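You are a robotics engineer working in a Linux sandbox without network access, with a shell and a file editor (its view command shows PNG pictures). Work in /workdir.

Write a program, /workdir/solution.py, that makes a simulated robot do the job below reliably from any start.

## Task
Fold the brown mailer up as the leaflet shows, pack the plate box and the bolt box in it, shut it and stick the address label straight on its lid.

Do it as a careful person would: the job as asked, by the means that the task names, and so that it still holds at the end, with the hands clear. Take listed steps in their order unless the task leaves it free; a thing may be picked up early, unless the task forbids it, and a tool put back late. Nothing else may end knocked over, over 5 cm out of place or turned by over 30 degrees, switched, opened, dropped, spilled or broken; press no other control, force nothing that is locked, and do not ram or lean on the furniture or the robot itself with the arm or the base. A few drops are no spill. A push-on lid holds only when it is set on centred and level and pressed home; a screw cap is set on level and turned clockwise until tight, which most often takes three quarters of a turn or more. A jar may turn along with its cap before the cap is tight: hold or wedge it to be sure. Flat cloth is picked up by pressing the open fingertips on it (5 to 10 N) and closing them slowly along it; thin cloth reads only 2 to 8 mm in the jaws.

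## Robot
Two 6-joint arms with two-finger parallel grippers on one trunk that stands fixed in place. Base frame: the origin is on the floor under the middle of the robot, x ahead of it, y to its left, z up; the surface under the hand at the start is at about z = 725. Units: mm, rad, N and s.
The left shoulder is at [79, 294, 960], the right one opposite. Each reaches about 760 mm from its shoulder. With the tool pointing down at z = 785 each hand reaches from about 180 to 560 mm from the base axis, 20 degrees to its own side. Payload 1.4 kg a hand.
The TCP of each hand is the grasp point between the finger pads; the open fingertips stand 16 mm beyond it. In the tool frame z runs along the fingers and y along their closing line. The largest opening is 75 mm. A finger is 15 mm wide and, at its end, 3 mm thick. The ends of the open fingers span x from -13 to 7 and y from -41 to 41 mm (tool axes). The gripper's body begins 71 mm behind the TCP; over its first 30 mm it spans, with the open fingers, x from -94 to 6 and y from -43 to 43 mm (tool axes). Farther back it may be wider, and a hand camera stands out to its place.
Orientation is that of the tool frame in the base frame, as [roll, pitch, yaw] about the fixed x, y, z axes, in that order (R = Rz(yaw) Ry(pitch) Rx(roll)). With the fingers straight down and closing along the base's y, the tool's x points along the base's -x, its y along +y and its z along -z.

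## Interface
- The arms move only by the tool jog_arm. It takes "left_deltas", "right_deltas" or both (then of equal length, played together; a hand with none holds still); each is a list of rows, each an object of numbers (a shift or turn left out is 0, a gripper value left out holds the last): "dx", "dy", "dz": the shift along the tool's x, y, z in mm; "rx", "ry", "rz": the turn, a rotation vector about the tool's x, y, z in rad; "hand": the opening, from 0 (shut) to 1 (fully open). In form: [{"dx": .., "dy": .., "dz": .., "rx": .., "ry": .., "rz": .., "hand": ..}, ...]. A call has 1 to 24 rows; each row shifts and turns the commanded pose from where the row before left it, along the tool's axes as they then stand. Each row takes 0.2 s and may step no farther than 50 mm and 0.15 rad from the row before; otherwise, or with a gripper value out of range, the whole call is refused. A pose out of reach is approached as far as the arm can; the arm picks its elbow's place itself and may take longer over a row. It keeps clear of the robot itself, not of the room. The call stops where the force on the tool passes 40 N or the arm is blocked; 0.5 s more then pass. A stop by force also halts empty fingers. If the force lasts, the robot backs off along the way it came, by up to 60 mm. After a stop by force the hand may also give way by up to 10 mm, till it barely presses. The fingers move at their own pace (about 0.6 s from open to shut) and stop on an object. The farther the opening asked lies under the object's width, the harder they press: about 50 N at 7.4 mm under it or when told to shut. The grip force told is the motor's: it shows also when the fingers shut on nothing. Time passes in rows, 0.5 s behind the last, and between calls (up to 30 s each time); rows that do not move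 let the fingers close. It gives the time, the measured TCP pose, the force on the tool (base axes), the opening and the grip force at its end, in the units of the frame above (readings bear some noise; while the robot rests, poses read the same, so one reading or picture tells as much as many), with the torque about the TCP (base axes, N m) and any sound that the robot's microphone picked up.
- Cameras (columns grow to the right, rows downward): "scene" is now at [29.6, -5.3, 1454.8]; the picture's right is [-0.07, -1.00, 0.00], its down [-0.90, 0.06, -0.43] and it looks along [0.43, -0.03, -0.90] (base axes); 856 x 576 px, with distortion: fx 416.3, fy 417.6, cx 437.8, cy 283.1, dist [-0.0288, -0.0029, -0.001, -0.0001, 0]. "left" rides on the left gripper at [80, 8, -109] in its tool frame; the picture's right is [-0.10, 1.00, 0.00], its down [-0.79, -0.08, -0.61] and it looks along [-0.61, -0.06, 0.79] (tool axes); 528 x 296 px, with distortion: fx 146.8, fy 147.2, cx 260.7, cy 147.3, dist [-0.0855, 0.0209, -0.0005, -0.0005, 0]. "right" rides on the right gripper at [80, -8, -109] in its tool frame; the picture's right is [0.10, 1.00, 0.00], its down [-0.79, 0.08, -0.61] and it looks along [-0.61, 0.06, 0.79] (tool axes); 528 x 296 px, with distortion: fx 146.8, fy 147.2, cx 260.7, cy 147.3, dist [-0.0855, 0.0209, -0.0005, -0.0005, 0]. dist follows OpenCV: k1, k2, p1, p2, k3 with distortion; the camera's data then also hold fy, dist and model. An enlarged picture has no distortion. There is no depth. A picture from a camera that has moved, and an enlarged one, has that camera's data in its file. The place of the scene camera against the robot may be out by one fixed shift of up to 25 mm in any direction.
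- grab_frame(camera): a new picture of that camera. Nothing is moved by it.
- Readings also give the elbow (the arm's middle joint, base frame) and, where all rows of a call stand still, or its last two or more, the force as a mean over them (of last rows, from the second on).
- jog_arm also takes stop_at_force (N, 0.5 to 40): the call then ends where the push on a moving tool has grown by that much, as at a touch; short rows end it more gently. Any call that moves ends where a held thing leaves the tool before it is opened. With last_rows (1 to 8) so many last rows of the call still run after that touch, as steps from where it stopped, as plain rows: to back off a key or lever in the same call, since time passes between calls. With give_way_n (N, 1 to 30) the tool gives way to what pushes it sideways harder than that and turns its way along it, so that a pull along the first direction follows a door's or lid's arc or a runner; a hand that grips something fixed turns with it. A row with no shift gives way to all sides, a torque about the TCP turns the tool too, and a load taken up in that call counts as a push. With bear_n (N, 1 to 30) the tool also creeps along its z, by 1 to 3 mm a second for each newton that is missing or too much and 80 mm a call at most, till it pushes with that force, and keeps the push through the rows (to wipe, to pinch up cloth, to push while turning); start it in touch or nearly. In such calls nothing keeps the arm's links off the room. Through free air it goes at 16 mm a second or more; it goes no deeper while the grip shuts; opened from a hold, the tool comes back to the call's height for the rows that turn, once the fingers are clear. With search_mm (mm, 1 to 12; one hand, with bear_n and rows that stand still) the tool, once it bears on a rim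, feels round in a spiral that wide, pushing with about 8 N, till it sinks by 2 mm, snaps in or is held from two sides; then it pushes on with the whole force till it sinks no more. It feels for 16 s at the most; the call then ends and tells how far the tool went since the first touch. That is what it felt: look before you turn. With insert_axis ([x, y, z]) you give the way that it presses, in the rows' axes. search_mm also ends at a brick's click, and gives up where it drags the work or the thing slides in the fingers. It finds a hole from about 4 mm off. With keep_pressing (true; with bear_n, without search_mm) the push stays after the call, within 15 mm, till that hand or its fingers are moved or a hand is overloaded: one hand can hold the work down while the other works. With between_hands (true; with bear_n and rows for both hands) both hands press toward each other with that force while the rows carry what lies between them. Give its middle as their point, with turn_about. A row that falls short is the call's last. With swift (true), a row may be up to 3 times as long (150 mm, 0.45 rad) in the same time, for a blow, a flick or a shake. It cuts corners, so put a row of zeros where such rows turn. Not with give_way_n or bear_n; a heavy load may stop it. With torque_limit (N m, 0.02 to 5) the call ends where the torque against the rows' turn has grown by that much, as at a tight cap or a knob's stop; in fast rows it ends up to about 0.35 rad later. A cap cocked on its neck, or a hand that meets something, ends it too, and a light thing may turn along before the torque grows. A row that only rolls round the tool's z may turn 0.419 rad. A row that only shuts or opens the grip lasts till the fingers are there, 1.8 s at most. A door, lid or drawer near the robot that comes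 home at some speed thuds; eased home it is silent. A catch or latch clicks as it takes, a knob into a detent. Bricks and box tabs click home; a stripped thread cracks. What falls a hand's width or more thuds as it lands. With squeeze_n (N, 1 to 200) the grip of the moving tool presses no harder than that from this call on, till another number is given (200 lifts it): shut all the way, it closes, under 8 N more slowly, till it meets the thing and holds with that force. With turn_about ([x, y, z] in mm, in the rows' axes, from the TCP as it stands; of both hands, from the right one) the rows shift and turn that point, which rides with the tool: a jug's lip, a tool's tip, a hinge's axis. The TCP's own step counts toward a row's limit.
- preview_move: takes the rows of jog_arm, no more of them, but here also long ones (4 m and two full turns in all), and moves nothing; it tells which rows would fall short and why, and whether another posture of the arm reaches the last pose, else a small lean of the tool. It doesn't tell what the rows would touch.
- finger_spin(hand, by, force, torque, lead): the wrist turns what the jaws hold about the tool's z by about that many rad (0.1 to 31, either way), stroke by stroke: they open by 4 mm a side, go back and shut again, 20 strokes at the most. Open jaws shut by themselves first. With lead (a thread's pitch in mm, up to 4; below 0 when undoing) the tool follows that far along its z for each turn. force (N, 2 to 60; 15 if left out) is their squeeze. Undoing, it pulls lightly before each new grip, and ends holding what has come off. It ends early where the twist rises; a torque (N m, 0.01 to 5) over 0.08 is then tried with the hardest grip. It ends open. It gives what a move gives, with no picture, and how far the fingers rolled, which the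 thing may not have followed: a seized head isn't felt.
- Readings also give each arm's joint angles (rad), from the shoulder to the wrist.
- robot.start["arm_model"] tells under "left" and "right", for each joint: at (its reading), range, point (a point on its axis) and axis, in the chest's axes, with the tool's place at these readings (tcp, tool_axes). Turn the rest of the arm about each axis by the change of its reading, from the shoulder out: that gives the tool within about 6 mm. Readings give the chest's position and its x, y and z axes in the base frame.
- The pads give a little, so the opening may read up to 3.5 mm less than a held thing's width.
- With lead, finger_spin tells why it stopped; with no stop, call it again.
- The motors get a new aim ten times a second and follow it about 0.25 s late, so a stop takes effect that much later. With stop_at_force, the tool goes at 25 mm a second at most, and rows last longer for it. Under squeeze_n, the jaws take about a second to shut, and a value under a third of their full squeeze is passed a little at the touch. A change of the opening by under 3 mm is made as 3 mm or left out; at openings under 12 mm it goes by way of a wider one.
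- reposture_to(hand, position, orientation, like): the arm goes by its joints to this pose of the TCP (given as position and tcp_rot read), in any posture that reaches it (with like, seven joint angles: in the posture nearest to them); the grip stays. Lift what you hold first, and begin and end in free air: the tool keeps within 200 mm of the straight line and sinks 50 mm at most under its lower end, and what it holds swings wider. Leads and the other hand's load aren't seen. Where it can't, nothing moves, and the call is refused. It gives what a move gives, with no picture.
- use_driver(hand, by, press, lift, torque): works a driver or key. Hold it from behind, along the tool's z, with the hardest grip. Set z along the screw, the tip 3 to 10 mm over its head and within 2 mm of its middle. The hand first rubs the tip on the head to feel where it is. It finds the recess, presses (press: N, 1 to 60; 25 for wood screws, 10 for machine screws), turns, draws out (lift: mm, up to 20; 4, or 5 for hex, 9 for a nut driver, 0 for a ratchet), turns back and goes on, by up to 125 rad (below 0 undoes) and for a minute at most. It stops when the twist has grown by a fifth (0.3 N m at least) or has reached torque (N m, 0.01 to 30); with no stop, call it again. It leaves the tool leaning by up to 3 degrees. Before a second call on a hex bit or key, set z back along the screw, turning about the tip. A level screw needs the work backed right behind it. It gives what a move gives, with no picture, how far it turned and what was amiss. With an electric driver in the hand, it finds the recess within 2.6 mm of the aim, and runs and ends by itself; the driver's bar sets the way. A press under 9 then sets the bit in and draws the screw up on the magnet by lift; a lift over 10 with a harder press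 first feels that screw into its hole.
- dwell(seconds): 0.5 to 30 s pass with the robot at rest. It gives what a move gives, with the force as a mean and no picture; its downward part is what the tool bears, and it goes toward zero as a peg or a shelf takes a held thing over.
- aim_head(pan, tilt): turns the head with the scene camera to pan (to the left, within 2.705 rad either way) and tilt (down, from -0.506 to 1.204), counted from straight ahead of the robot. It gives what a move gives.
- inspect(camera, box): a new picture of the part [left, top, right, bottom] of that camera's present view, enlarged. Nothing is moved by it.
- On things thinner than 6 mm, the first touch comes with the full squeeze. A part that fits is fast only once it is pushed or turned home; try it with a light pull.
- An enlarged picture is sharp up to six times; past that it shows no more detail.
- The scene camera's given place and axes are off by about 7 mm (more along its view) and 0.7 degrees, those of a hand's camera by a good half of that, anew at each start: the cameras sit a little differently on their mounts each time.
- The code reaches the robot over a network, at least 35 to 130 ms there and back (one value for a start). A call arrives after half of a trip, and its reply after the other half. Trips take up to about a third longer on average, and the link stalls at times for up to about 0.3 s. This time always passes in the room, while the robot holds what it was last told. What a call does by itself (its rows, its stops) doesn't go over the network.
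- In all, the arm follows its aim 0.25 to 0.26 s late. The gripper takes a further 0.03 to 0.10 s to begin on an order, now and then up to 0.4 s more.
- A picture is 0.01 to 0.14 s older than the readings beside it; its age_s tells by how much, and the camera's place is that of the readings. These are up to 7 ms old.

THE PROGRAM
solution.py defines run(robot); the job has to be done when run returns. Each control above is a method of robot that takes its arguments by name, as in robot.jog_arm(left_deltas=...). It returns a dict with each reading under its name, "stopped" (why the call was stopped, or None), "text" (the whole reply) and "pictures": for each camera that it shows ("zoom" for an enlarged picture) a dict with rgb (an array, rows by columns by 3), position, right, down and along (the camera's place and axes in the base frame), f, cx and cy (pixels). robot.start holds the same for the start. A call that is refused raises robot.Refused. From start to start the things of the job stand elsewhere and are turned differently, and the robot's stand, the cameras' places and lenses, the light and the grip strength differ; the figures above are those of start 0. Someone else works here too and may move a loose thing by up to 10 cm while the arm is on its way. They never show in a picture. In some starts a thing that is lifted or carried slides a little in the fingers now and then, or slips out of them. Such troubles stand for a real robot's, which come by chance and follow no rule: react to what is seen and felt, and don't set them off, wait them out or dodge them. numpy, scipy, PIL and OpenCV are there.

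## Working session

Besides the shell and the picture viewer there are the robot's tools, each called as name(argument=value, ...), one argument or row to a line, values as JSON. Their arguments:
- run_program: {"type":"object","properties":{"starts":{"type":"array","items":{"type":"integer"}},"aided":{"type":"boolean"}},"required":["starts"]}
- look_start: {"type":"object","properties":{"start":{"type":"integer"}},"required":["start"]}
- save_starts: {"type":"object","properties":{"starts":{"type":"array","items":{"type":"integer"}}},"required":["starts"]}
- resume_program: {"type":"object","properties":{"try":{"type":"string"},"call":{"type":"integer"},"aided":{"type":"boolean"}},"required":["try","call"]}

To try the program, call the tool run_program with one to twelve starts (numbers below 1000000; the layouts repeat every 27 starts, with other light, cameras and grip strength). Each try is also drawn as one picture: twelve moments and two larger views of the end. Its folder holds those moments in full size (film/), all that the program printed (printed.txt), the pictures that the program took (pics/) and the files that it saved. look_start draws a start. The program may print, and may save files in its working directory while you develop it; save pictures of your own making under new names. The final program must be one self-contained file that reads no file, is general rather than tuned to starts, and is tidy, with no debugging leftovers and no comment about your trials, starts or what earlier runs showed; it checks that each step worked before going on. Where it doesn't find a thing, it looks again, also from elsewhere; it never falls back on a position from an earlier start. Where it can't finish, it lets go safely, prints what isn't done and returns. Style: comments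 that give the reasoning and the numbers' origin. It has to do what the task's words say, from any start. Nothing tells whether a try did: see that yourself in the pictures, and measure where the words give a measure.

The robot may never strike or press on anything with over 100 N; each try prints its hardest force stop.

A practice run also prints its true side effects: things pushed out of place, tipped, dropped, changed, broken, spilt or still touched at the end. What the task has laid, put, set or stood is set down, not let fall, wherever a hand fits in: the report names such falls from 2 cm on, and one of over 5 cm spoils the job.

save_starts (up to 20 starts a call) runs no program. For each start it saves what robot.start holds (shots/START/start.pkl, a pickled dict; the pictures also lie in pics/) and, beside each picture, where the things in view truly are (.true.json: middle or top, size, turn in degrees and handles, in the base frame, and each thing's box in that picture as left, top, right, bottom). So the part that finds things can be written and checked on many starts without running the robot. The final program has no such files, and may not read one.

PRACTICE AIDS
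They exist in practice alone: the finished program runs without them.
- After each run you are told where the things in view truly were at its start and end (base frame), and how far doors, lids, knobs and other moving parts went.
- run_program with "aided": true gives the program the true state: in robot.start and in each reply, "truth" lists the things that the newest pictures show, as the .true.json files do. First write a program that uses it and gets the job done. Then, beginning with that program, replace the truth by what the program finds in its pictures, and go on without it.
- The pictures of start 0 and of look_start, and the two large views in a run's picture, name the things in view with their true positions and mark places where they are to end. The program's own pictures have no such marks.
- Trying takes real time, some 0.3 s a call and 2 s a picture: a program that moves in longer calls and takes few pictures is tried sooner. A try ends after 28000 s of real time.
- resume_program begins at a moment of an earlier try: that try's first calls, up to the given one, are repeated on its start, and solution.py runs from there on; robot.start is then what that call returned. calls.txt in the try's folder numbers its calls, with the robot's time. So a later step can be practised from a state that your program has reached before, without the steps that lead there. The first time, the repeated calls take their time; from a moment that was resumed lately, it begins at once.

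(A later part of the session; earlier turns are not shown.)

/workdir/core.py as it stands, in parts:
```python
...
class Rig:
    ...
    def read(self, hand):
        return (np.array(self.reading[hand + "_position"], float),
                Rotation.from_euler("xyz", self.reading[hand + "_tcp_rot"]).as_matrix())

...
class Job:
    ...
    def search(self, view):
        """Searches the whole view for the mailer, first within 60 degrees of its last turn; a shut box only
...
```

```bash
cd /workdir && sed -n '/^class SideRoll/,/^def front_grip/p' src/g_moves.py; sed -n '/^class Crease\|^class Hinge/,$p' src/b_mailer.py | head -50; sed -n '/^def fingertip/,/^class /p' src/a_base.py | head -30
```

```text
class SideRoll:
    """One finger lifts the pried side and bends its inner wall over; then the other finger backs the outer
    wall, and the hand shuts on both. Last, the palm presses the tabs into their slots."""

    def __init__(self, hand, first=0, bent=0):
        """`first` and `bent` are the angles that outer and inner wall have kept from an earlier go."""
        self.hand, self.root = hand, crease(f"{hand} outer", {}, y=29)
        self.entry = [self.finger(self.root.at(0, r, -z), 48, 0) for r, z in ((150, 40), (141, 6), (120, 6))]
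        self.lift = [self.pushing(up, max(np.interp(up, (0, 25), (24, 40)), bent + 4), 50, 1.8, OPEN if first > 15 else np.interp(up, (35, 75), (0, OPEN)), 51, np.interp(up, (0, 35), (12, 1)))
                     for up in np.linspace(max(first, 4), 84, 12)]
        self.bend = [self.pushing(87, over, attack, 3, OPEN, lean=lean) for over, attack, lean in ((46, 52, 33), (58, 57, 38), (70, 62, 43), (82, 66, 48)) if over > bent + 4]
        self.close = [self.closing(over) for over in (88, 100, 110, 120, 130, 142, 155, 168) if over > min(bent, 115)]
        if bent > 80:
            # A push on so bent an inner wall would bend it on, not raise the outer one.
            R = self.root.astride(62, AWAY, 48)
            self.lift = [Aim(self.root.at(up, 48, 2), R, OPEN, 3.5 * self.root.normal(up), fingertip(R, self.root.flat)) for up in np.linspace(min(first, 80), 88, 8)]
        if first > 15:
            self.entry = [self.lift[0].moved(15 * self.root.flat - back * self.lift[0].R[:, 2]) for back in (50, 0)]
        shut = Aim(self.root.at(90, 17, -3.2), self.close[-1].R, 0, at=self.close[-1].at * (1, 0, 1))
        self.palm = shut.tcp + shut.R @ PALM
        rolled = [Aim(self.palm, self.attitude(roll), 20, -24 * UP, PALM) for roll in (0, 22)]
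        self.work = {hand: self.entry + (self.lift + self.bend + self.close)[::2] + rolled}
        self.stand = {OTHER[hand]: [mirrored(OTHER[hand], -59, -25, CARD, 90, 12, -90, 62, 22)]}
        # The back ear lies under the lid's wing, which leaves the hand about one way to fold it.
        self.ear = {hand: [mirrored(hand, -149, 68, 25, 0, 52, -84), mirrored(hand, -64, 48, 25, 49, 52, -35)]}

    def attitude(self, roll):
        return self.root.astride(90 + roll, AWAY, 48)

    def shape(self, up, over):
        """The side's creases with its outer wall at `up` and its inner wall bent by `over` against that."""
        top = np.interp(over, (0, 40, 125, 180), (0, 10, 10, 60))
        return {f"{self.hand} outer": up, f"{self.hand} top": top, f"{self.hand} inner": over - top}

    def finger(self, point, attack, opening, force=None, lean=30):
        R = self.root.astride(attack, AWAY, lean)
        return Aim(point, R, opening, force, fingertip(R, self.root.normal(attack), opening))

    def on_wall(self, up, over, radius, behind=1.0):
        return outside(self.shape(up, over), f"{self.hand} inner", SIDE[self.hand] * (177.4 + radius), 29, behind)

    def pushing(self, up, over, attack, force, opening, radius=50, behind=1.0, lean=30):
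        point, normal = self.on_wall(up, over, radius, behind)
        return self.finger(point, attack, opening, force * normal, lean)

    def closing(self, over):
        """The outer fingertip on the outer wall, with the inner one where it bends the inner wall to `over`."""
        attack, point = np.interp(over, (90, 135, 160), (66, 84, 90)), self.on_wall(88, over, np.interp(over, (85, 140), (51, 43)))[0]
        opening = ((self.root.at(88, 42, CARD / 2) - point) @ self.root.flat) / sin(attack) - 1
        inner = self.finger(point, attack, opening, lean=48)
        at = fingertip(inner.R, self.root.flat, opening)
        return Aim(inner.tcp + inner.R @ at, inner.R, opening, np.interp(over, (110, 170), (-4, 0)) * UP, at)


def front_grip():
class Hinge:
    """A crease through `point`; its flap lies along `flat` at 0 degrees and along `raised` at 90."""

    def __init__(self, point, flat, raised=UP):
        self.point, self.flat, self.raised = np.asarray(point, float), np.asarray(flat, float), raised

    def along(self, angle):
        return self.flat * cos(angle) + self.raised * sin(angle)

    def normal(self, angle):
        return self.along(angle + 90)

    def at(self, angle, radius, behind=0.0):
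        """A point `radius` out on the flap and `behind` it on the side that pushes it on."""
        return self.point + radius * self.along(angle) - behind * self.normal(angle)

    def astride(self, angle, side, lean):
        """The attitude of fingers that point down both faces of the flap at `angle`. They lean by `lean`
        towards `side`, a way along the crease; the camera is on the other side."""
        return axes(side * sin(lean) - self.along(angle) * cos(lean), -side)


def panel_poses(angles):
    """For each panel the (R, t) that takes points of the flat blank to their folded places."""
    poses = {}
    for name, (parent, point, way, _) in PANELS.items():
        if parent is None:
            poses[name] = np.eye(3), vec(0, 0, CARD / 2)
            continue
        R, t = poses[parent]
        Q, pivot = turn(vec(way[1], -way[0], 0) * np.radians(angles.get(name, 0.0))), vec(*point, 0)
        poses[name] = R @ Q, t + R @ (pivot - Q @ pivot)
    return poses


def locked_shape(hands):
    return {f"{hand} {name}": angle for hand in hands for name, angle in (("outer", 90.0), ("top", 88.0), ("inner", 92.0))}


def crease(name, angles, x=0.0, y=0.0):
    """The named panel's crease as it now stands (mailer frame), taken at blank position x or y."""
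    parent, point, way, _ = PANELS[name]
    R, t = panel_poses(angles)[parent]
    return Hinge(R @ vec(point[0] or x, point[1] or y, 0) + t, R @ vec(*way, 0), R @ UP)


def outside(angles, panel, x, y, behind=0.0):
    """Where the blank's point x, y lies on the panel's outer face (or `behind` it), and the inward normal."""
    R, t = panel_poses(angles)[panel]
    return R @ vec(x, y, -CARD / 2 - behind) + t, R @ UP
def fingertip(R, towards, opening=OPEN):
    """The tool point at the tip of that finger which lies towards the given direction. The tip is
    12 mm wide, so a leaning finger stands on its lower corner."""
    return TIP + vec(-6 * np.clip(R[2, 0] / 0.15, -1, 1), np.sign(R[:, 1] @ towards) * (opening / 2 + 1), 0)


def leading(R, push):
    """The point of the shut fingertips (12 by 5 mm) that comes first in the direction `push`."""
    return TIP + np.clip(unit(push) @ R / 0.3, -1, 1) * (6, 2.5, 0)


def _attitudes(step=13):
    tilts = np.arange(0, 80, step)
    ways = [(a, t) for t in tilts for a in np.linspace(0, 360, int(360 * sin(t) / step) + 1, endpoint=False)]
    return np.array([pointing(a, t, a) @ yawed(roll) for a, t in ways for roll in range(0, 360, 20)])


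# All attitudes with the fingers pointing below the level, and what it costs to swing from one to another.
ATTITUDES = _attitudes()
SWING = np.degrees(np.arccos(np.clip((np.inner(*[ATTITUDES.reshape(-1, 9).astype(np.float32)] * 2) - 1) / 2, -1, 1)))
SWING_COST = np.where(SWING < 25, 0.02 * SWING ** 2, np.inf)


class Aim:
```

```bash
cd /workdir && for r in 125_start1/ 125_start6/; do echo $r; X='^ *(holder|approach|search|reset|look|arranged)|latch_side|recover|hold ' W=150 ./V $r 'left side wall locked' 200 | sed -E 's/ r e\[[^]]*\] F\[[^]]*\] w[0-9/]*//' | awk '/^==/{n=0} n++<11' | head -34; done
```

```text
125_start1/
125_start6/grep: runs/125_start1/back_wall_has_sunk.pkl/verbose.txt: Not a directory
grep: runs/125_start6/back_wall_has_sunk.pkl/verbose.txt: Not a directory
```

```bash
cd /workdir && cat > V <<'EOF'
#!/bin/bash
# ./V run 'start regex' lines : compact verbose log from a match on
cd /workdir; d=runs/$1; [ -d $d ] || d=$(ls -d runs/$1* | head -1)
grep -v travel $d/verbose.txt | sed -E 's/ r e\[[^]]*\] F(\[[^]]*\]) w62[^ ]*/ r\1/; s/ l e\[[^]]*\] F(\[[^]]*\]) w62[^ ]*/ l\1/; s/^([0-9]+)s ([a-z_]+):[0-9]+/\1 \2/; s/\(the readings are from after the stop\); the commanded pose is now the measured one//; s/; the commanded pose is now the measured one//' | awk -v p="$2" '$0~p{f=1} f' | grep -vE "${X:-^\$}" | cut -c1-${W:-150} | head -${3:-40}
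EOF
for r in 125_start1 125_start6; do echo $r; X='^ *(holder|approach|search|reset|look|arranged)|latch_side|recover|hold ' W=150 ./V $r 'left side wall locked' 400 | sed -E 's/ r\[[^]]*\]//' | awk '/^==/{n=0} n++<10' | head -31; done
```

```text
125_start1
== 1570s left side wall locked
 true/seen | err [1 -2] -0.3
1591 roll_side l e[1 -0 -0] F[-1 -1 -0] w0/42 
1593 track l e[5 1 -1] F[-1 1 -0] w0/42 | Linner=50 Louter=18 Ltop=8
1595 track l e[4 -0 0] F[-1 -0 1] w37/0 | Linner=53 Louter=28
1596 track l e[-4 3 -2] F[-3 1 2] w75/0 | Linner=45 Louter=48
1598 track l e[-13 5 -8] F[-5 -2 5] w75/0 | Linner=30 Louter=52 Ltop=2
1599 track l e[-27 15 -4] F[-5 5 5] w75/1 | Linner=47 Louter=39 Ltop=7
1600 roll_side l e[-47 9 -1] F[-9 2 7] w57/3 | Linner=52 Ltop=9
1602 roll_side l e[-55 10 -0] F[-9 0 8] w57/3 | Linner=75 Ltop=15
== 1634s left side wall locked RETRY
 true/seen back=74/73 front=64/65 Linner=72/63! | err [-1 -1] -0.4
1654 roll_side l e[2 -1 0] F[0 -1 0] w74/0 
1656 track l e[5 -4 -2] F[-0 -1 -1] w74/0 r e[-1 -1 -1] F[1 -1 20] w61/0 | Linner=86 Louter=32
1657 track l e[-1 -3 -8] F[-2 1 0] w74/0 | Linner=80 Louter=27
1658 track l e[-4 -1 -7] F[-2 -1 2] w74/0 | Linner=136 Ltop=9
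1660 track l e[-4 -7 -13] F[-1 1 -0] w74/0 | Linner=132 Louter=17
1661 roll_side l e[-10 -15 -17] F[-1 -1 2] w56/0 | Linner=142 Louter=20
1662 roll_side l e[-12 -18 -22] F[-1 -0 -0] w56/0 
1663 roll_side l e[-12 -18 -21] F[-0 0 1] w56/0 | Louter=25
== 1694s left side wall locked RETRY
 true/seen back=71/71 Linner=85/74! Ltop=3/19! | err [0 -1] -0.3
1718 roll_side l e[-3 -3 -3] F[-2 -1 1] w75/1 | Lbe=96
1720 track l e[10 8 9] F[-1 2 -1] w75/1 | Lbe=92 Louter=62
1722 track l e[10 3 4] F[-2 0 -0] w75/1 | Louter=88
1724 roll_side l e[1 -8 -5] F[0 -1 4] w53/1 | back=70 Lfe=95 Linner=99 Louter=90
1725 roll_side l e[5 -6 -2] F[-1 -1 5] w49/4 | Lbe=102 Lfe=103 Linner=101 Louter=94 Ltop=1
1726 roll_side l e[6 -6 -2] F[1 1 3] w49/4 
1727 roll_side l e[8 -5 -2] F[1 -1 5] w48/3 
1728 roll_side l e[11 -4 3] F[-1 -3 7] w44/4 | Lbe=105
== 1767s left side wall locked RETRY
125_start6
== 1986s left side wall locked
 true/seen | err [-6 -2] -0.6
2009 roll_side l e[0 -0 1] F[-1 -0 2] w0/40 
2012 track l e[3 -3 -2] F[-1 1 -3] w0/41 | Linner=52 Louter=15 Ltop=9
2013 track l e[2 -3 -1] F[-1 -1 0] w37/0 | Linner=55 Louter=26
2015 track l e[-6 -2 -6] F[-3 -2 2] w75/0 | Linner=43 Louter=47 Ltop=7
2016 track l e[-18 0 -14] F[-5 0 5] w75/0 | Linner=31 Ltop=2
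2018 track l e[-30 10 -11] F[-4 3 5] w75/0 | Linner=50 Louter=34 Ltop=8
2019 roll_side l e[-52 5 -10] F[-9 0 6] w56/3 | Linner=59 Louter=29 Ltop=11
2020 roll_side l e[-62 5 -10] F[-8 -0 6] w56/3 | Linner=67 Louter=33 Ltop=13
== 2075s left side wall locked RETRY
 true/seen back=76/77 front=76/75 Linner=80/27! | err [-6 -1] 0.2
2099 roll_side l e[-1 -2 1] F[-0 0 0] w75/0 
2101 track l e[6 -1 5] F[-1 1 -2] w75/0 
2103 track l e[4 -4 1] F[-0 2 -1] w75/0 
2105 track l e[-1 -5 -2] F[-1 -2 2] w75/0 | Linner=94 Louter=26
2107 track l e[-3 -6 -8] F[-1 1 0] w75/0 | Linner=118 Louter=24 Ltop=6
2108 track l e[-8 -8 -15] F[0 2 0] w75/0 | Linner=126 Louter=18
2109 roll_side l e[-15 -14 -17] F[-1 -0 1] w56/0 | Linner=141 Ltop=8
2110 roll_side l e[-18 -17 -23] F[-1 -0 0] w56/0 | Louter=21
== 2144s left side wall locked RETRY
 true/seen Linner=86/60! | err [-6 -1] 0.1
2168 roll_side l e[-1 -2 1] F[-1 -2 1] w75/0 
2170 track l e[5 -7 -2] F[-0 0 -1] w75/0 
2171 track l e[1 -7 -4] F[1 0 -1] w75/0 
2172 track l e[-7 -4 -6] F[-1 -2 2] w75/0 | Linner=132 Louter=26 Ltop=7
2174 track l e[-9 -10 -16] F[-0 1 1] w75/0 | Louter=16
2175 roll_side l e[-16 -15 -18] F[-2 -1 2] w56/0 | Linner=142 Louter=19
2176 roll_side l e[-18 -18 -23] F[-1 -0 1] w56/0 | Louter=21
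2177 roll_side l e[-18 -18 -22] F[-1 -1 1] w56/0 
== 2211s left side wall locked RETRY
```

```bash
cd /workdir && X='^ *(approach|search|reset|look|arranged)' W=170 ./V 125_start25 'left side wall locked' 400 | awk '/BLOCKED|stopped/{for(i=5;i>0;i--) if(b[i]!="")print b[i]; print; for(i=1;i<=5;i++)b[i]=""; next} /^==/{print; next} {for(i=5;i>1;i--)b[i]=b[i-1]; b[1]=$0}' | head -36
```

```text
== 1008s left side wall locked
1046 roll_side l e[-4 -10 -10] F[-0 -1 1] w49/0 r[-1 0 21] | Lbe=96 Lfe=94 Linner=98
1048 roll_side l e[-2 -8 -6] F[0 -1 1] w44/0 r[-0 0 24] | Lbe=92 Lfe=92 Linner=107 Ltop=8
1049 roll_side l e[1 -8 -2] F[-2 -5 7] w39/7 r[-1 1 22] | Lfe=90 Linner=110 Ltop=10
1050 roll_side l e[2 -7 -0] F[-1 -3 7] w39/7 r[-1 1 22] | Louter=90
1051 roll_side l e[3 -6 2] F[-1 -5 7] w39/7 r[0 1 23] 
1052s stopped in row 2 (right hand): the force on the tool passed its limit at 40 N 
 BLOCKED the left side wall is not locked: stopped in row 2 (right hand): the force on the tool passed its limit at 40 N 
== 1080s left side wall locked RETRY
1168 latch_side l e[-0 -3 0] F[-8 -9 27] w16/34 r[-1 1 21] | Linner=107 Ltop=73
1169 latch_side l e[1 -3 -1] F[-7 -8 26] w19/33 r[0 1 22] | Linner=104 Ltop=76
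1171 latch_side l e[3 -3 -1] F[-7 -8 26] w23/31 r[-0 1 23] | Linner=102 Ltop=79
1173s heard: click, click
1173 latch_side l e[5 -3 -2] F[-7 -9 27] w26/32 r[0 0 21] | Linner=100 Ltop=81
1175s stopped in row 8 (left hand): the held thing left the tool
== 1218s right back ear folded 
== 1245s right front ear folded
== 1274s right wing is in the w
== 1295s right side wall locked
1332 roll_side l e[-1 2 1] F[-1 -1 16] w9/24 r e[22 16 14] F[4 -2 9] w56/1 | Router=71
1333 roll_side l e[-1 2 1] F[0 0 13] w9/23 r e[23 16 15] F[6 -5 14] w56/0 | Router=73 Rtop=2
1334 roll_side l e[-1 2 1] F[-2 -3 17] w9/23 r e[18 16 11] F[3 -1 7] w56/0 | Rinner=31 Router=75
1336 roll_side l e[-2 2 1] F[-3 -3 17] w9/23 r e[22 1 -2] F[2 1 3] w57/2 | Rinner=37 Router=83
1337 roll_side l e[-1 2 1] F[-3 -2 17] w9/24 r e[19 1 -5] F[3 1 4] w57/9 | Router=85 Rtop=-0
1338s stopped in row 1 (right hand): the held thing left the tool
1355 roll_side l e[-2 3 1] F[-1 -1 15] w9/23 r e[23 1 -1] F[5 1 10] w53/12 
1356 roll_side l e[-2 3 1] F[-2 0 15] w9/22 r e[23 1 -1] F[5 0 8] w53/12 
1357 roll_side l e[-2 3 1] F[-1 -1 15] w9/23 r e[22 1 3] F[5 -1 11] w50/20 | Rinner=54 Rtop=-8
1358 roll_side l e[-2 3 1] F[-1 0 14] w9/22 r e[22 1 4] F[5 -1 12] w50/20 
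1359 roll_side l e[-2 3 1] F[-2 -1 14] w9/23 r e[22 1 6] F[6 -2 16] w50/20 
1360s stopped in row 1 (right hand): the arm was blocked
 BLOCKED the right side wall is not locked: stopped in row 1 (right hand): the arm was blocked
== 1388s right side wall locked RETRY
1374 recover l e[1 -1 -1] F[-1 -1 -0] w9/22 r[-0 -1 -1] | Rinner=30 Router=67 Rtop=2 M[448 -146 727]-101
1377 recover l e[-2 1 -5] F[-1 -0 -1] w23/0 | Router=65 M[447 -142 726]-101
 true/seen Rinner=30/27 Router=44/41 Rwing=11/12 | err [3 -1] -0.2
```

```bash
cd /workdir && head -c 2500 runs/125_start13/verbose.txt | cut -c1-260; echo; grep -B4 -m2 "stopped in row" runs/125_start6/verbose.txt | cut -c1-200; grep -B3 -m1 "stopped in row" runs/125_start3/verbose.txt | cut -c1-200;  grep -B3 "stopped in row" runs/125_start26/verbose.txt | cut -c1-250
```

```text
 travel left attempt 0 lack 0 need 20
 travel right attempt 0 lack 0 need 20
 search 0.91 [490 259 725] -89
 sight plate box scene [314 624 735] 82.5 local [-369 -168 10] -8.8
 sight label scene [443 -185 800] -53.2 local [443 -58 75] 35.5
 travel left attempt 0 lack 0 need 20
13s travel:1509 l e[-1 -1 -1] F[-0 -2 -1] w75/0 | M[486 255 726]-89
 travel left attempt 0 lack 0 need 20
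18s travel:1509 l e[-0 1 1] F[1 -1 -1] w75/0 
 sight bolt box scene [541 603 735] -58.6 local [-343 59 10] 30.0
 travel left attempt 0 lack 0 need 20
21s travel:1509 l e[-1 -0 -1] F[-1 1 1] w75/0 
 travel left attempt 0 lack 0 need 20
24s travel:1509 l e[-0 -1 1] F[-1 -0 -1] w0/40 
 travel left attempt 0 lack 0 need 20
30s travel:1509 l e[2 0 -2] F[0 1 0] w0/39 
 travel left attempt 0 lack 0 need 20
35s travel:1509 l e[-1 -1 1] F[2 -1 0] w0/40 
 travel left attempt 0 lack 0 need 20
40s travel:1509 l e[3 -0 -2] F[-2 2 0] w0/40 
 travel left attempt 0 lack 0 need 20
44s travel:1509 l e[-2 -0 -4] F[1 1 -1] w0/40 
 travel left attempt 0 lack 0 need 20
50s travel:1509 l e[-0 -1 -0] F[-2 -2 0] w0/40 
 travel left attempt 0 lack 0 need 20
55s travel:1509 l e[2 -2 -3] F[0 2 -0] w0/40 
 travel left attempt 0 lack 0 need 20
60s travel:1509 l e[-0 0 -4] F[-1 1 -1] w0/40 
 travel left attempt 3 lack 0 need 20
66s travel:1509 l e[0 1 3] F[-0 1 0] w0/40 
68s calibrate:1436 l e[-0 2 3] F[1 -0 3] w0/40 
70s let_go:1573 l e[-0 -3 -2] F[-0 -1 -0] w0/40 
 travel left attempt 0 lack 0 need 20
72s travel:1509 l e[-0 1 -1] F[-0 1 0] w0/40 
 travel right attempt 0 lack 0 need 20
80s travel:1509 r e[0 0 1] F[3 -2 -1] w0/42 
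 travel right attempt 0 lack 0 need 20
85s travel:1509 r e[-0 -0 -3] F[-1 1 -0] w0/42 
 travel right attempt 0 lack 0 need 20
91s travel:1509 r e[1 1 2] F[4 -2 -1] w0/42 
 travel right attempt 0 lack 0 need 20
95s travel:1509 r e[-1 -0 -2] F[-2 2 -0] w0/42 
 travel right attempt 0 lack 0 need 20
99s travel:1509 r e[-0 -1 2] F[1 -4 0] w0/42 
 travel right attempt 0 lack 0 need 20
104s travel:1509 r e[-1 2 -3] F[-2 2 1] w0/43 
 travel right attempt 0 lack 0 need 20
108s travel:1509 r e[2 -0 2] F[-0 1 0] w0/42 
 travel right attempt 0 lack 0 need 20
113s travel:1509 r e[1 1 -5] F[-1 1 -2] w0/42 
 travel right attempt 1 lack 0 need 20
119s right hand out of reach, approached as far as the arm can: row 18 (row 18: the arm can't take that pose from this posture; short by 33.0 mm and 0.035 rad)
 BLOCKED step: a pose is out of reach
133s right hand out of reach, approached as far as the arm 

201s draw:1739 r e[-0 3 -3] F[-0 -0 9] w0/40 
202s draw:1739 r e[1 1 -1] F[0 -2 14] w0/40 
204s draw:1751 l e[-8 12 -3] F[-4 5 13] w0/35 r e[ 1 -12 -4] F[-1 -7 10] w0/40 
206s draw:1751 l e[1 15 -2] F[1 11 15] w0/36 r e[3 -4 -4] F[-0 -8 12] w0/40 | M[507 28 726]75
207s stopped in row 5 (right hand): the force on the tool passed its limit at 40 N (the readings are from after the stop); the commanded pose is now the measured one
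 BLOCKED arrange: stopped in row 5 (right hand): the force on the tool passed its limit at 40 N (the readings are from after the stop); the commanded pose is now the measured one
167s draw:1751 l e[-6 -7 -1] F[-2 -3 13] w0/39 r e[-11 -21 -0] F[5 4 13] w0/38 | M[372 -3 726]153
169s draw:1751 l e[2 -5 -1] F[3 -4 12] w0/39 r e[-15 -19 -0] F[6 -0 9] w0/39 | M[369 -18 726]158
170s draw:1751 l e[3 -9 -0] F[1 -7 11] w0/39 r e[7 13 -1] F[4 4 13] w0/38 | M[366 -20 726]159
172s stopped in row 6 (right hand): the force on the tool passed its limit at 40 N (the readings are from after the stop); the commanded pose is now the measured one
220s pry:1810 l e[-2 -2 -2] F[2 1 19] w75/0 r e[2 0 -1] F[-0 -0 16] w61/0 
221s pry:1810 l e[1 -0 -0] F[1 0 20] w75/0 r e[2 0 -1] F[-0 1 17] w61/0 
222s pry:1813 l e[1 -3 -1] F[-6 0 19] w64/11 r e[2 0 -1] F[0 0 17] w61/0 
227s stopped in row 15 (left hand): the held thing left the tool; the commanded pose is now the measured one
--
556s pry:1805 l e[0 -1 -1] F[-0 2 14] w62/0 r e[-2 -0 2] F[2 -1 1] w75/0 
559s pry:1808 l e[0 -0 -1] F[0 1 15] w62/0 r e[0 -3 -1] F[-0 -0 11] w75/0 
562s pry:1810 l e[0 -0 -1] F[-1 1 15] w62/0 r e[6 -4 -4] F[-0 0 20] w75/0 
563s stopped in row 1 (right hand): the arm was blocked (hand on something outside); the commanded pose is now the measured one
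 BLOCKED the right side does not come off the table: stopped in row 1 (right hand): the arm was blocked (hand on something outside); the commanded pose is now the measured one
--
633s pry:1810 l e[-0 0 -1] F[-2 1 14] w62/0 r e[6 -4 -3] F[1 -1 20] w75/0 
634s pry:1810 l e[-0 0 -1] F[-1 0 16] w62/0 r e[1 0 0] F[-0 -0 20] w75/0 
636s pry:1813 l e[-0 0 -1] F[-0 0 15] w62/0 r e[-2 0 1] F[6 0 21] w65/14 
640s stopped in row 13 (right hand): the held thing left the tool; the commanded pose is now the measured one
--
906s pry:1805 l e[0 -0 -1] F[0 -1 16] w62/0 r e[-1 -1 -0] F[-1 1 0] w75/0 
909s pry:1808 l e[0 -0 -1] F[-1 1 16] w62/0 r e[2 -4 -1] F[2 -1 11] w75/0 
912s pry:1810 l e[0 -0 -1] F[-1 2 14] w62/0 r e[4 -5 -4] F[1 -0 22] w75/0 
913s stopped in row 1 (right hand): the arm was blocked (hand on something outside); the commanded pose is now the measured one
 BLOCKED the right side does not come off the table: stopped in row 1 (right hand): the arm was blocked (hand on something outside); the commanded pose is now the measured one
```

```bash
cd /workdir && sed -n '/^class Arm/,/^def hand_balls/p' src/a_base.py; tail -c 1500 runs/125_start13/verbose.txt | cut -c1-220; python3 -c "
import pickle,numpy as np
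np.set_printoptions(precision=2,suppress=True)
m=pickle.load(open('shots/0/start.pkl','rb'))['arm_model']['right']
for j in m['joints'] if 'joints' in m else m: print(j)
"
```

```text
class Arm:
    """Kinematics of one arm, with its link lengths taken from robot.start["arm_model"]."""

    JOINTS = [0, 1, 3, 4, 5, 6]       # the third of the seven readings is no joint and stays 0
    # N m per rad: the torque read over how far each joint stays behind its command.
    # The links bend by another 6 % of that, which only the hand's camera shows.
    STIFFNESS = vec(80, 80, 80, 10, 10, 10) / 1.06

    # What the calibration may find, as standard deviations: offsets of the six joints (degrees), a shift
    # of the whole arm (mm), and the hand camera's shift (mm) and turn (degrees) on its mount.
    SLACK = vec(1, 1, 1, 4, 4, 4, 10, 10, 10, 3, 3, 3, 0.4, 0.4, 0.4)

    def __init__(self, model, chest):
        self.errors = np.zeros(len(self.SLACK))
        self.load = np.zeros((0, 4))       # balls that fill what the hand carries
        pick = lambda key: np.array(model[key], float)[self.JOINTS]
        self.rest, self.range = pick("at"), pick("range")
        self.points, self.axes = pick("point") + chest, unit(pick("axis"))
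        self.crosses = np.cross(np.eye(3), self.axes[:, None])
        self.tcp = np.array(model["tcp"]) + chest
        u, _, v = np.linalg.svd(np.array(model["tool_axes"]).T)
        self.R = u @ v
        # With all joints at zero the arm stands upright, which lays its lengths bare.
        p, R, pts, axs = self.chain(np.zeros(6))
        self.sign = -np.sign(axs[0, 2])
        self.foot, self.shoulder = pts[0], pts[1]
        self.upper = np.linalg.norm(pts[2] - pts[1])
        fore = pts[3] - pts[2]
        self.fore, self.crank = np.linalg.norm(fore), np.arctan2(fore[0], fore[2])
        wrist = vec(pts[5, 0], pts[4, 1], pts[4, 2])
        self.neck, self.wrist = np.linalg.norm(wrist - pts[3]), R.T @ (wrist - p)

    def chain(self, q):
        """TCP poses and the joints' points and axes, for joint angles of any leading shape."""
        R, t, pts, axs = np.eye(3) + 0 * q[..., :1, None], 0 * q[..., :3], [], []
        for i, (point, axis, cross) in enumerate(zip(self.points, self.axes, self.crosses)):
            pts.append(R @ point + t)
            axs.append(R @ axis)
            angle = q[..., i, None, None] - self.rest[i]
            R = R + R @ (np.sin(angle) * cross + (1 - np.cos(angle)) * (cross @ cross))
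            t = pts[-1] - R @ point
        return R @ self.tcp + t, R @ self.R, np.stack(pts, -2), np.stack(axs, -2)

    def solve(self, p, R, true=True):
        """Joint readings for true (or read) TCP poses of any leading shape, their least distance from a
        limit (negative if out of reach), and the places of shoulder, elbow, wrist pitch joint and wrist."""
        dot = lambda a, b: (a * b).sum(-1)
        offsets, shift = np.radians(self.errors[:6]) * true, self.errors[6:9] * true
        wrist = p - shift + R @ self.wrist
        azimuth = np.arctan2(wrist[..., 1] - self.foot[1], wrist[..., 0] - self.foot[0])
        out = np.stack([np.cos(azimuth), np.sin(azimuth), 0 * azimuth], -1)
        across = np.cross(UP, out)
        z, x = R[..., 2], R[..., 0]
        pitch = np.arctan2(dot(z, out), z[..., 2]) % (2 * np.pi)
        neck = np.sin(pitch)[..., None] * out + np.cos(pitch)[..., None] * UP
        joint = wrist - self.neck * neck
        shoulder = vec(*self.foot[:2], self.shoulder[2]) + (self.shoulder[0] - self.foot[0]) * out
        r, h = dot(joint - shoulder, out), (joint - shoulder)[..., 2]
        bend = (r * r + h * h - self.upper ** 2 - self.fore ** 2) / (2 * self.upper * self.fore)
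        gamma = np.arccos(np.clip(bend, -1, 1))
        q2 = np.arctan2(r, h) - np.arctan2(self.fore * np.sin(gamma), self.upper + self.fore * np.cos(gamma))
        q3 = gamma - self.crank
        x0 = np.cos(pitch)[..., None] * out - np.sin(pitch)[..., None] * UP
        q = np.stack([-self.sign * azimuth, q2, q3, pitch - q2 - q3,
                      np.arccos(np.clip(-self.sign * dot(z, across), -1, 1)),
                      -self.sign * np.arctan2(dot(np.cross(x0, x), z), dot(x0, x))], -1) - offsets
        margin = np.minimum(q - self.range[:, 0], self.range[:, 1] - q).min(-1)
        # A nearly stretched elbow counts as a limit too: there the arm cannot push along itself.
        margin = np.minimum(margin, 3 * (0.94 - bend))
        elbow = shoulder + self.upper * (np.sin(q2)[..., None] * out + np.cos(q2)[..., None] * UP)
        return q, margin, np.stack([shoulder, elbow, joint, wrist], -2) + shift

    def place(self, q, errors=None):
        """The true pose at these joint readings."""
        errors = self.errors if errors is None else errors
        p, R = self.chain(q + np.radians(errors[:6]))[:2]
        return p + errors[6:9], R

    def true(self, p, R, errors=None):
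        """The true pose for a pose as it is read."""
        q = self.solve(p, R, False)[0]
        (p0, R0), (p1, R1) = self.chain(q)[:2], self.place(q, errors)
        return p + p1 - p0, R1 @ R0.T @ R

    def command(self, aim):
        """The pose to command so that the soft joints, once bent, give the aim's pose and force."""
        q = self.solve(aim.tcp, aim.R)[0]
        p0, R0, pts, axs = self.chain(q + np.radians(self.errors[:6]))
        levers = np.cross(axs, (aim.point - self.errors[6:9])[..., None, :] - pts)
        p1, R1 = self.chain(q + (levers * aim.force[..., None, :]).sum(-1) / 1000 / self.STIFFNESS)[:2]
        return aim.tcp + p1 - p0 - self.errors[6:9], R1 @ np.swapaxes(R0, -1, -2) @ aim.R


def hand_balls(opening):
avel right attempt 0 lack 0 need 20
95s travel:1509 r e[-1 -0 -2] F[-2 2 -0] w0/42 
 travel right attempt 0 lack 0 need 20
99s travel:1509 r e[-0 -1 2] F[1 -4 0] w0/42 
 travel right attempt 0 lack 0 need 20
104s travel:1509 r e[-1 2 -3] F[-2 2 1] w0/43 
 travel right attempt 0 lack 0 need 20
108s travel:1509 r e[2 -0 2] F[-0 1 0] w0/42 
 travel right attempt 0 lack 0 need 20
113s travel:1509 r e[1 1 -5] F[-1 1 -2] w0/42 
 travel right attempt 1 lack 0 need 20
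119s right hand out of reach, approached as far as the arm can: row 18 (row 18: the arm can't take that pose from this posture; short by 33.0 mm and 0.035 rad)
 BLOCKED step: a pose is out of reach
133s right hand out of reach, approached as far as the arm can: row 7 (row 7: the arm can't take that pose from this posture; short by 5.0 mm and 0.0 rad)
 BLOCKED recover: a pose is out of reach
148s right hand out of reach, approached as far as the arm can: row 6 (row 6: the arm can't take that pose from this posture; short by 10.0 mm and 0.0 rad)
 BLOCKED recover: a pose is out of reach
162s right hand out of reach, approached as far as the arm can: row 7 (row 7: joint 4 at its end (1 is at the shoulder); short by 11.0 mm and 0.0 rad)
 BLOCKED recover: a pose is out of reach
CRASH GiveUp('an arm is stuck') run:2831 persist:2522 recover:2475
SNAP 0 174s crash: | [486.0, 255.0, 727.0] yaw -89 tilt 0 | plate [-347 -181 8] -9.0 t0 | bolt [-318 38 7] 31.0 t0 | addre [441 -71 73] 36.0 t0
END real 138s cpu 11s sim 174s calls 112
at
range
point
axis
slides
tcp
tool_axes
```

```bash
cd /workdir && ls runs/125_start6 | head -60 | tr '\n' ' '; echo; awk '$0~/ 20[5-8]\./' runs/125_start6/calls.txt | cut -c1-400 | head -5; sed -n '128,134p' runs/125_start6/calls.txt | cut -c1-300; cat runs/125_start6/printed.txt | head -5 | cut -c1-200; python3 -c "
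import pickle,numpy as np
np.set_printoptions(precision=2,suppress=True)
m=pickle.load(open('shots/0/start.pkl','rb'))['arm_model']['right']
print(np.array(m['range']).T)"; grep -B9 -m1 "stopped in row 5" runs/125_start6/verbose.txt | grep slide;  grep -B12 -m1 "stopped in row" runs/125_start3/verbose.txt | grep slide; grep -B30 "^1052s" runs/125_start25/verbose.txt | grep -E "holder|arranged"
```

```text
back_wall_has_sunk.pkl back_wall_stand.pkl calls.txt film film.png front_wall_has_sunk.pkl front_wall_stand.pkl left_back_ear_folded_i.pkl left_front_ear_folded_.pkl left_side_come_off_the.pkl left_side_wall_locked.pkl log.txt look01.pkl look02.pkl look03.pkl look04.pkl look05.pkl look06.pkl look07.pkl look08.pkl look09.pkl look10.pkl look11.pkl look12.pkl look13.pkl look14.pkl look15.pkl look16.pkl look17.pkl look18.pkl look19.pkl look20.pkl look21.pkl look22.pkl look23.pkl look24.pkl look25.pkl look26.pkl look27.pkl look28.pkl look29.pkl look30.pkl look31.pkl look32.pkl look33.pkl look34.pkl look35.pkl look36.pkl look37.pkl look38.pkl look39.pkl look40.pkl look41.pkl look42.pkl look43.pkl look44.pkl look45.pkl look46.pkl look47.pkl look48.pkl 
115 205.8 s jog_arm
116 207.4 s jog_arm
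128 224.6 s jog_arm
129 228.8 s jog_arm
130 229.6 s reposture_to
131 230.4 s jog_arm
132 234.8 s jog_arm
133 235.6 s reposture_to
134 236.4 s jog_arm
[[-2.58 -1.54  0.    0.03 -1.54  0.03 -2.06]
 [ 3.02  2.06  0.    3.05  1.54  3.11  2.06]]
 arranged [408 -17] -97 worth [26]
 holder right free -1 apart 33 at [88 0 3] z [-2 0 -10] x [10 -0 -2]
```

```bash
cd /workdir && X='^ *(approach|search|reset|arranged)|latch_side' W=170 ./V 125_start25 '^1173s heard' 12; echo ...;  X='^ *(approach|search|reset)' W=170 ./V 125_start25 'right wing is in' 34 | grep -vE "push_flap|^12[0-9]*s track"
```

```text
1173s heard: click, click
1175s stopped in row 8 (left hand): the held thing left the tool
1194 let_go r[0 0 -2] 
 look share 0.86 moved [8 13] -1.5
 true/seen back=88/88 front=88/88 Linner=96/92 Louter=90/90 Ltop=84/88 | err [2 0] 0.2
 arrange from [422 -36] -100 worth [-48] to [440 -147] -103 worth 26
 route cost 20 space 33
1216 drag l e[-1 4 4] F[-2 -2 3] w9/24 | M[442 -146 727]-102
1218 drag l e[-1 2 1] F[-1 1 15] w9/23 
 look share 0.84 moved [-2 5] 1.5
 true/seen | err [3 -0] 0.1
== 1218s right back ear folded 
...
== 1274s right wing is in the w
 pusher cost 0 115/52/5 115/52/5 115/52/5 115/52/5 115/52/5 115/52/5 115/52/5 115/52/5
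1282 track l e[-0 2 1] F[-1 1 15] w9/23 r e[3 -0 2] F[0 -2 0] w0/38 | Rwing=34
1283 track l e[-0 2 1] F[-1 -1 14] w9/23 r e[-2 -0 2] F[-0 -2 1] w0/38 | lid=-4 Rwing=3
1284 track l e[-0 2 1] F[-2 -1 14] w9/24 r e[-0 -2 1] F[0 -2 1] w0/38 | Rwing=-8
 look share 0.92 moved [0 -0] -0.1
 true/seen | err [3 -1] 0.1
== 1295s right side wall locked
 sight label scene [504 142 800] -122.0 local [-294 -2 75] -20.0
 arranged [445 -147] -102 worth [26]
 look share 0.93 moved [0 -0] 0.0
 true/seen | err [3 -1] 0.1
1303 roll_side l e[-0 2 1] F[-0 1 15] w9/23 r e[2 -1 -1] F[2 0 0] w0/38 
1305 track l e[0 2 1] F[-2 -0 16] w9/23 r e[-3 -0 2] F[0 1 -1] w0/38 | Rinner=40 Router=24 Rtop=8
1307 track l e[0 2 1] F[-3 -0 15] w9/23 r e[-2 -1 2] F[3 2 -0] w37/0 | Router=50
1308 track l e[0 2 1] F[-2 1 16] w9/23 r e[4 2 -0] F[2 -2 2] w75/0 | Rinner=35 Router=52 Rtop=6
1310 track l e[0 2 1] F[-2 0 16] w9/23 r e[11 1 -5] F[4 0 4] w75/1 | Rinner=25 Router=57 Rtop=2
1311 track l e[-0 2 1] F[-2 -1 15] w9/23 r e[26 14 -1] F[4 3 6] w75/1 | Rinner=44 Router=43 Rtop=9
1313 roll_side l e[-1 2 1] F[-4 -2 16] w9/23 r e[42 10 3] F[7 -1 8] w57/2 | Router=47
1314 roll_side l e[-1 2 1] F[-1 -2 15] w9/24 r e[51 12 6] F[9 -2 10] w57/3 | Rinner=46 Router=51 Rtop=12
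1315 roll_side l e[-1 2 1] F[-2 -2 16] w9/24 r e[51 12 7] F[11 -2 12] w57/3 
1316 roll_side l e[-1 2 1] F[-2 -2 16] w9/23 r e[52 13 12] F[9 -4 12] w53/4 | Ltop=85 Rinner=52 Router=49 Rtop=14
1317 roll_side l e[-1 2 1] F[-2 -3 16] w9/24 r e[52 13 12] F[9 -4 11] w53/4 
1318 roll_side l e[-1 2 1] F[-3 -2 15] w9/23 r e[52 13 12] F[10 -3 11] w53/4 
1319 roll_side l e[-1 2 1] F[-3 -2 15] w9/23 r e[52 14 14] F[10 -3 12] w49/4 | Linner=95 Rinner=57
1320 roll_side l e[-1 2 1] F[-2 -3 16] w9/24 r e[52 14 14] F[10 -3 10] w49/4 
1320 roll_side l e[-1 2 1] F[-3 -3 16] w9/24 r e[52 14 14] F[10 -2 12] w49/3 
1322 roll_side l e[-1 2 1] F[-4 -3 17] w9/23 r e[33 15 5] F[4 4 4] w56/2 | Rinner=44 Router=53 Rtop=8
1323 roll_side l e[-1 2 1] F[-2 -1 14] w9/23 r e[44 14 9] F[7 -1 10] w57/2 | Router=54
1324 roll_side l e[-1 2 1] F[-2 -2 15] w9/24 r e[44 15 11] F[9 -3 12] w57/1 
1325 roll_side l e[-1 2 1] F[-2 -3 16] w9/23 r e[45 16 15] F[8 -2 10] w53/3 | Rinner=51 Rtop=11
1326 roll_side l e[-1 2 1] F[-2 -2 16] w9/23 r e[45 15 14] F[8 -2 10] w53/3 
```

```bash
cd /workdir && sed -n '/^def front_grip/,/^class WingFold/p' src/g_moves.py; sed -n '/def hold_front/,/^    def [a-z_]*(self/p' src/*.py; grep -n "hold_front\|handle()" src/*.py | cut -c1-140; sed -n '/^class Aim/,/^class Arm/p' src/a_base.py; cat whole.py; sed -n '/^def likeliest/,/^def /p' src/d_see.py
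```

```text
def front_grip():
    """The right hand's pinch on the front wall. It leans far outwards, clear of lid and wings."""
    hinge = crease("front", {}, x=45)
    return Aim(hinge.at(90, 36), hinge.astride(90, vec(-1, 0, 0), 42), 24)


class WingFold:
    def hold_front(self):
        """The right hand pinches the front wall and presses it down."""
        if self.holding:
            return
        grip = front_grip()
        self.approach("right", grip.moved(55 * UP))
        self.play("right", [grip], step=12)
        self.play("right", [grip.moved(0, 0)] * 4, squeeze_n=30)
        self.rig.go({"right": self.rig.here("right").moved(0, 0, -14 * UP)}, step=8, squeeze_n=200)
        self.holding = "right"

    def fold_wing(self, hand):
src/n_place.py:100:            return places, self.worth(places, together(work, self.handle())), way
src/n_place.py:125:                (self.drag if self.handle() else self.slide)(self.route(goal))
src/n_place.py:153:            costs = [np.maximum(20 - self.space(f), 0) ** 2 + np.maximum(10 - self.rate(f, self.handle()), 0) ** 2 / 3 + 
src/n_place.py:247:        self.hold_front()
src/o_fold.py:172:        self.arrange(together(move.work, self.handle() or move.stand))
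src/p_pack.py:179:            self.hold_front()
src/q_shut.py:4:    def hold_front(self):
src/q_shut.py:32:        self.hold_front()
src/q_shut.py:47:        self.hold_front()
src/s_steps.py:118:        ears = together(move.ear, self.handle() or move.stand)
src/s_steps.py:127:        if not self.handle():
class Aim:
    """A waypoint, or an array of them: tool point `at` on `point` with attitude R, exerting `force` there."""

    def __init__(self, point, R, opening=None, force=None, at=TIP):
        self.point, self.R, self.opening, self.at = np.asarray(point, float), R, opening, at
        self.force = np.zeros(3) if force is None else np.asarray(force, float)

    @property
    def tcp(self):
        return self.point - self.R @ self.at

    def moved(self, shift, opening=None, force=None):
        return Aim(self.point + shift, self.R, self.opening if opening is None else opening, force, self.at)

    def placed(self, frame):
        """The same waypoint, given in `frame` (or in each of many), in base coordinates."""
        return Aim(frame(self.point), frame.R @ self.R, self.opening, frame.R @ self.force, self.at)


class Arm:
@guarded
def run(robot):
    job = begin(robot); TRACE[0] = 0; WATCH[:] = ['plate box', 'bolt box', 'address label']
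    for step in (job.get_ready, job.fold_walls, lambda: job.fold_side('left'), lambda: job.fold_side('right'), job.pack_boxes, job.shut, job.label):
        job.persist(step)
    job.finish()
    job.snap('done')
def likeliest(view, card, shapes):
    """The card in that of the `shapes` (angles of the same creases) which explains the view best."""
    best, carried = (-np.inf,), CARRIES[:, [NAMES.index(name) for name in shapes[0]]].any(1)
    slack = {name: 8 if name in shapes[0] else 4 for name in np.array(NAMES)[carried]}
    for shape in [{}] + shapes:
        fitted, found, _ = fit_card([view], Card(card.frame, {**card.angles, **shape}), slack, (24, 14, 8, 4, 4))
        # A chance edge lies at about 0.4 of all places; the shape that was expected wins a draw.
        best = max(best, ((found - 0.5).sum() + 2 * (not shape), fitted), key=lambda b: b[0])
    return best[1]


class Map:
    """A view redrawn as if from straight above, for things at height z; rows run along x, columns along y."""

    LOW, HIGH = vec(140, -700), vec(900, 800)

    def __init__(self, view, z, cell):
        self.cell, self.z = cell, z
        x, y = np.meshgrid(*[np.arange(a, b, cell) for a, b in zip(self.LOW, self.HIGH)], indexing="ij")
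        self.points = np.stack([x, y, 0 * x + z], -1)
        pixels = view.project(self.points)
        self.rgb, self.warm = view.sample(view.rgb, pixels), view.sample(view.warm, pixels)
        self.seen = view.shows(self.points.reshape(-1, 3)).reshape(x.shape)
        # Most of this part before the robot is bare table, which gives the camera's colour cast.
        self.middle = self.seen & (x > 320) & (x < 680) & (np.abs(y) < 550)


def locate_card(view, angles, z, yaws):
```

```bash
cd /workdir && cat > tmp/lifts.py <<'EOF'
import re,sys,glob
for d in sorted(glob.glob(f'runs/{sys.argv[1]}_start*')):
    L=open(d+'/verbose.txt').read().split('\n'); on=None; out=[]
    for l in L:
        m=re.match(r'== (\d+)s (left|right) side wall locked( RETRY)?',l)
        if m: on=m[2][0]; st={}; out.append([d.split('start')[1], on, 'R' if m[3] else '']); n=0; continue
        if l.startswith('=='): on=None
        if on and re.match(r'\d+s (track|roll_side)',l):
            for k,v in re.findall(r'([LR](?:outer|inner|top))=(-?\d+)',l): st[k[1:]]=int(v)
            if ' track' in l:
                e=re.search(on+r' e\[([^]]*)\]',l)[1]
                out[-1].append(f"{st.get('outer')}/{st.get('inner',0)+st.get('top',0)}[{e}]")
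        if on and 'click' in l and out[-1][-1]!='OK': out[-1].append('OK')
    for o in out:
        if not o[2]: print(*o)
EOF
python3 tmp/lifts.py 117; python3 tmp/lifts.py 125
```

```text
0 l  25/40[1 2 -2] 55/40[1 0 -2] 83/40[1 -3 -2] 90/52[4 -3 -2] 90/74[-4 -2 -7] OK
0 r  21/47[1 6 4] 53/47[-2 1 2] 82/40[-1 -3 5] 90/53[-5 -4 0] 90/77[2 -5 -4] OK
1 l  26/43[4 -1 5] 54/43[5 -4 4] 81/43[4 -6 4] 91/55[5 -8 -0] 91/78[-0 -8 -3] OK
1 r  25/41[-3 1 1] 54/41[-3 -2 1] 83/41[-2 -5 -1] 90/53[-5 -6 0] 90/78[3 -6 -5] OK
17 l  26/39[2 4 1] 55/39[1 2 1] 80/42[1 -0 2] 90/52[3 -1 -1] 90/76[-3 -2 -5] OK
17 r  25/42[-2 3 3] 54/42[-2 -1 0] 81/42[-2 -4 2] 90/55[-5 -4 -0] 90/78[2 -4 -4] OK
19 l  24/42[1 2 1] 53/42[0 2 1] 83/42[2 -1 2] 91/53[3 -2 -3] 91/75[-4 -1 -5] OK
19 r  23/46[-1 5 4] 54/44[-1 1 2] 83/44[-1 -1 3] 90/52[-3 -3 1] 90/79[3 -2 -3] OK
22 l  26/41[2 3 4] 54/41[1 -0 3] 81/41[2 -2 4] 91/52[3 -4 -1] 91/74[-3 -3 -2] OK
22 r  21/45[-1 2 2] 51/45[-1 0 2] 80/45[-1 -2 4] 90/53[-4 -5 0] 90/80[2 -4 -3] OK
4 l  24/42[1 -0 2] 51/45[1 -1 1] 80/45[3 -4 2] 90/53[5 -3 1] 90/78[-2 -3 -3] OK
9 l  24/43[1 3 4] 52/44[2 -1 3] 76/46[1 -3 7] 88/54[4 -3 2] 91/74[-4 -3 -2] OK
9 r  17/40[-1 2 0] 51/42[-1 1 1] 82/42[-2 -1 4] 90/59[-4 -2 0] 90/84[1 -2 -2] OK
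1 l  18/58[5 1 -1] 28/61[4 -0 0] 48/53[-4 3 -2] 52/32[-13 5 -8] 39/54[-27 15 -4]
22 l  25/42[1 2 3] 54/42[1 -1 2] 81/42[1 -1 2] 91/53[2 -4 -2] 91/76[-3 -3 -4] OK
22 r  21/45[-1 3 0] 53/45[-3 -1 -1] 82/45[-3 -4 2] 90/57[-6 -4 -2] 90/77[2 -3 -3] OK
25 l  25/39[2 1 1] 53/41[1 0 0] 81/41[2 0 3] 92/52[3 -3 -3] 92/73[-2 -0 -4]
25 r  24/48[-3 -0 2] 50/48[-2 -1 2] 52/41[4 2 -0] 57/27[11 1 -5] 43/53[26 14 -1]
6 l  15/61[3 -3 -2] 26/64[2 -3 -1] 47/50[-6 -2 -6] 47/33[-18 0 -14] 34/58[-30 10 -11]
6 r  18/53[-2 -2 -2] 44/56[1 -2 -3] 42/51[3 -3 -6] 42/35[11 -4 -15] 30/57[25 -1 -18]
8 l  22/40[2 -0 -3] 57/40[4 -1 -1] 83/40[1 -2 -3] 91/55[3 -4 -3] 91/77[-2 -3 -5] OK
8 r  24/43[-3 1 3] 52/43[-2 -1 5] 49/28[6 -1 -7] 46/24[18 -3 -16] 27/56[34 6 -22]
```

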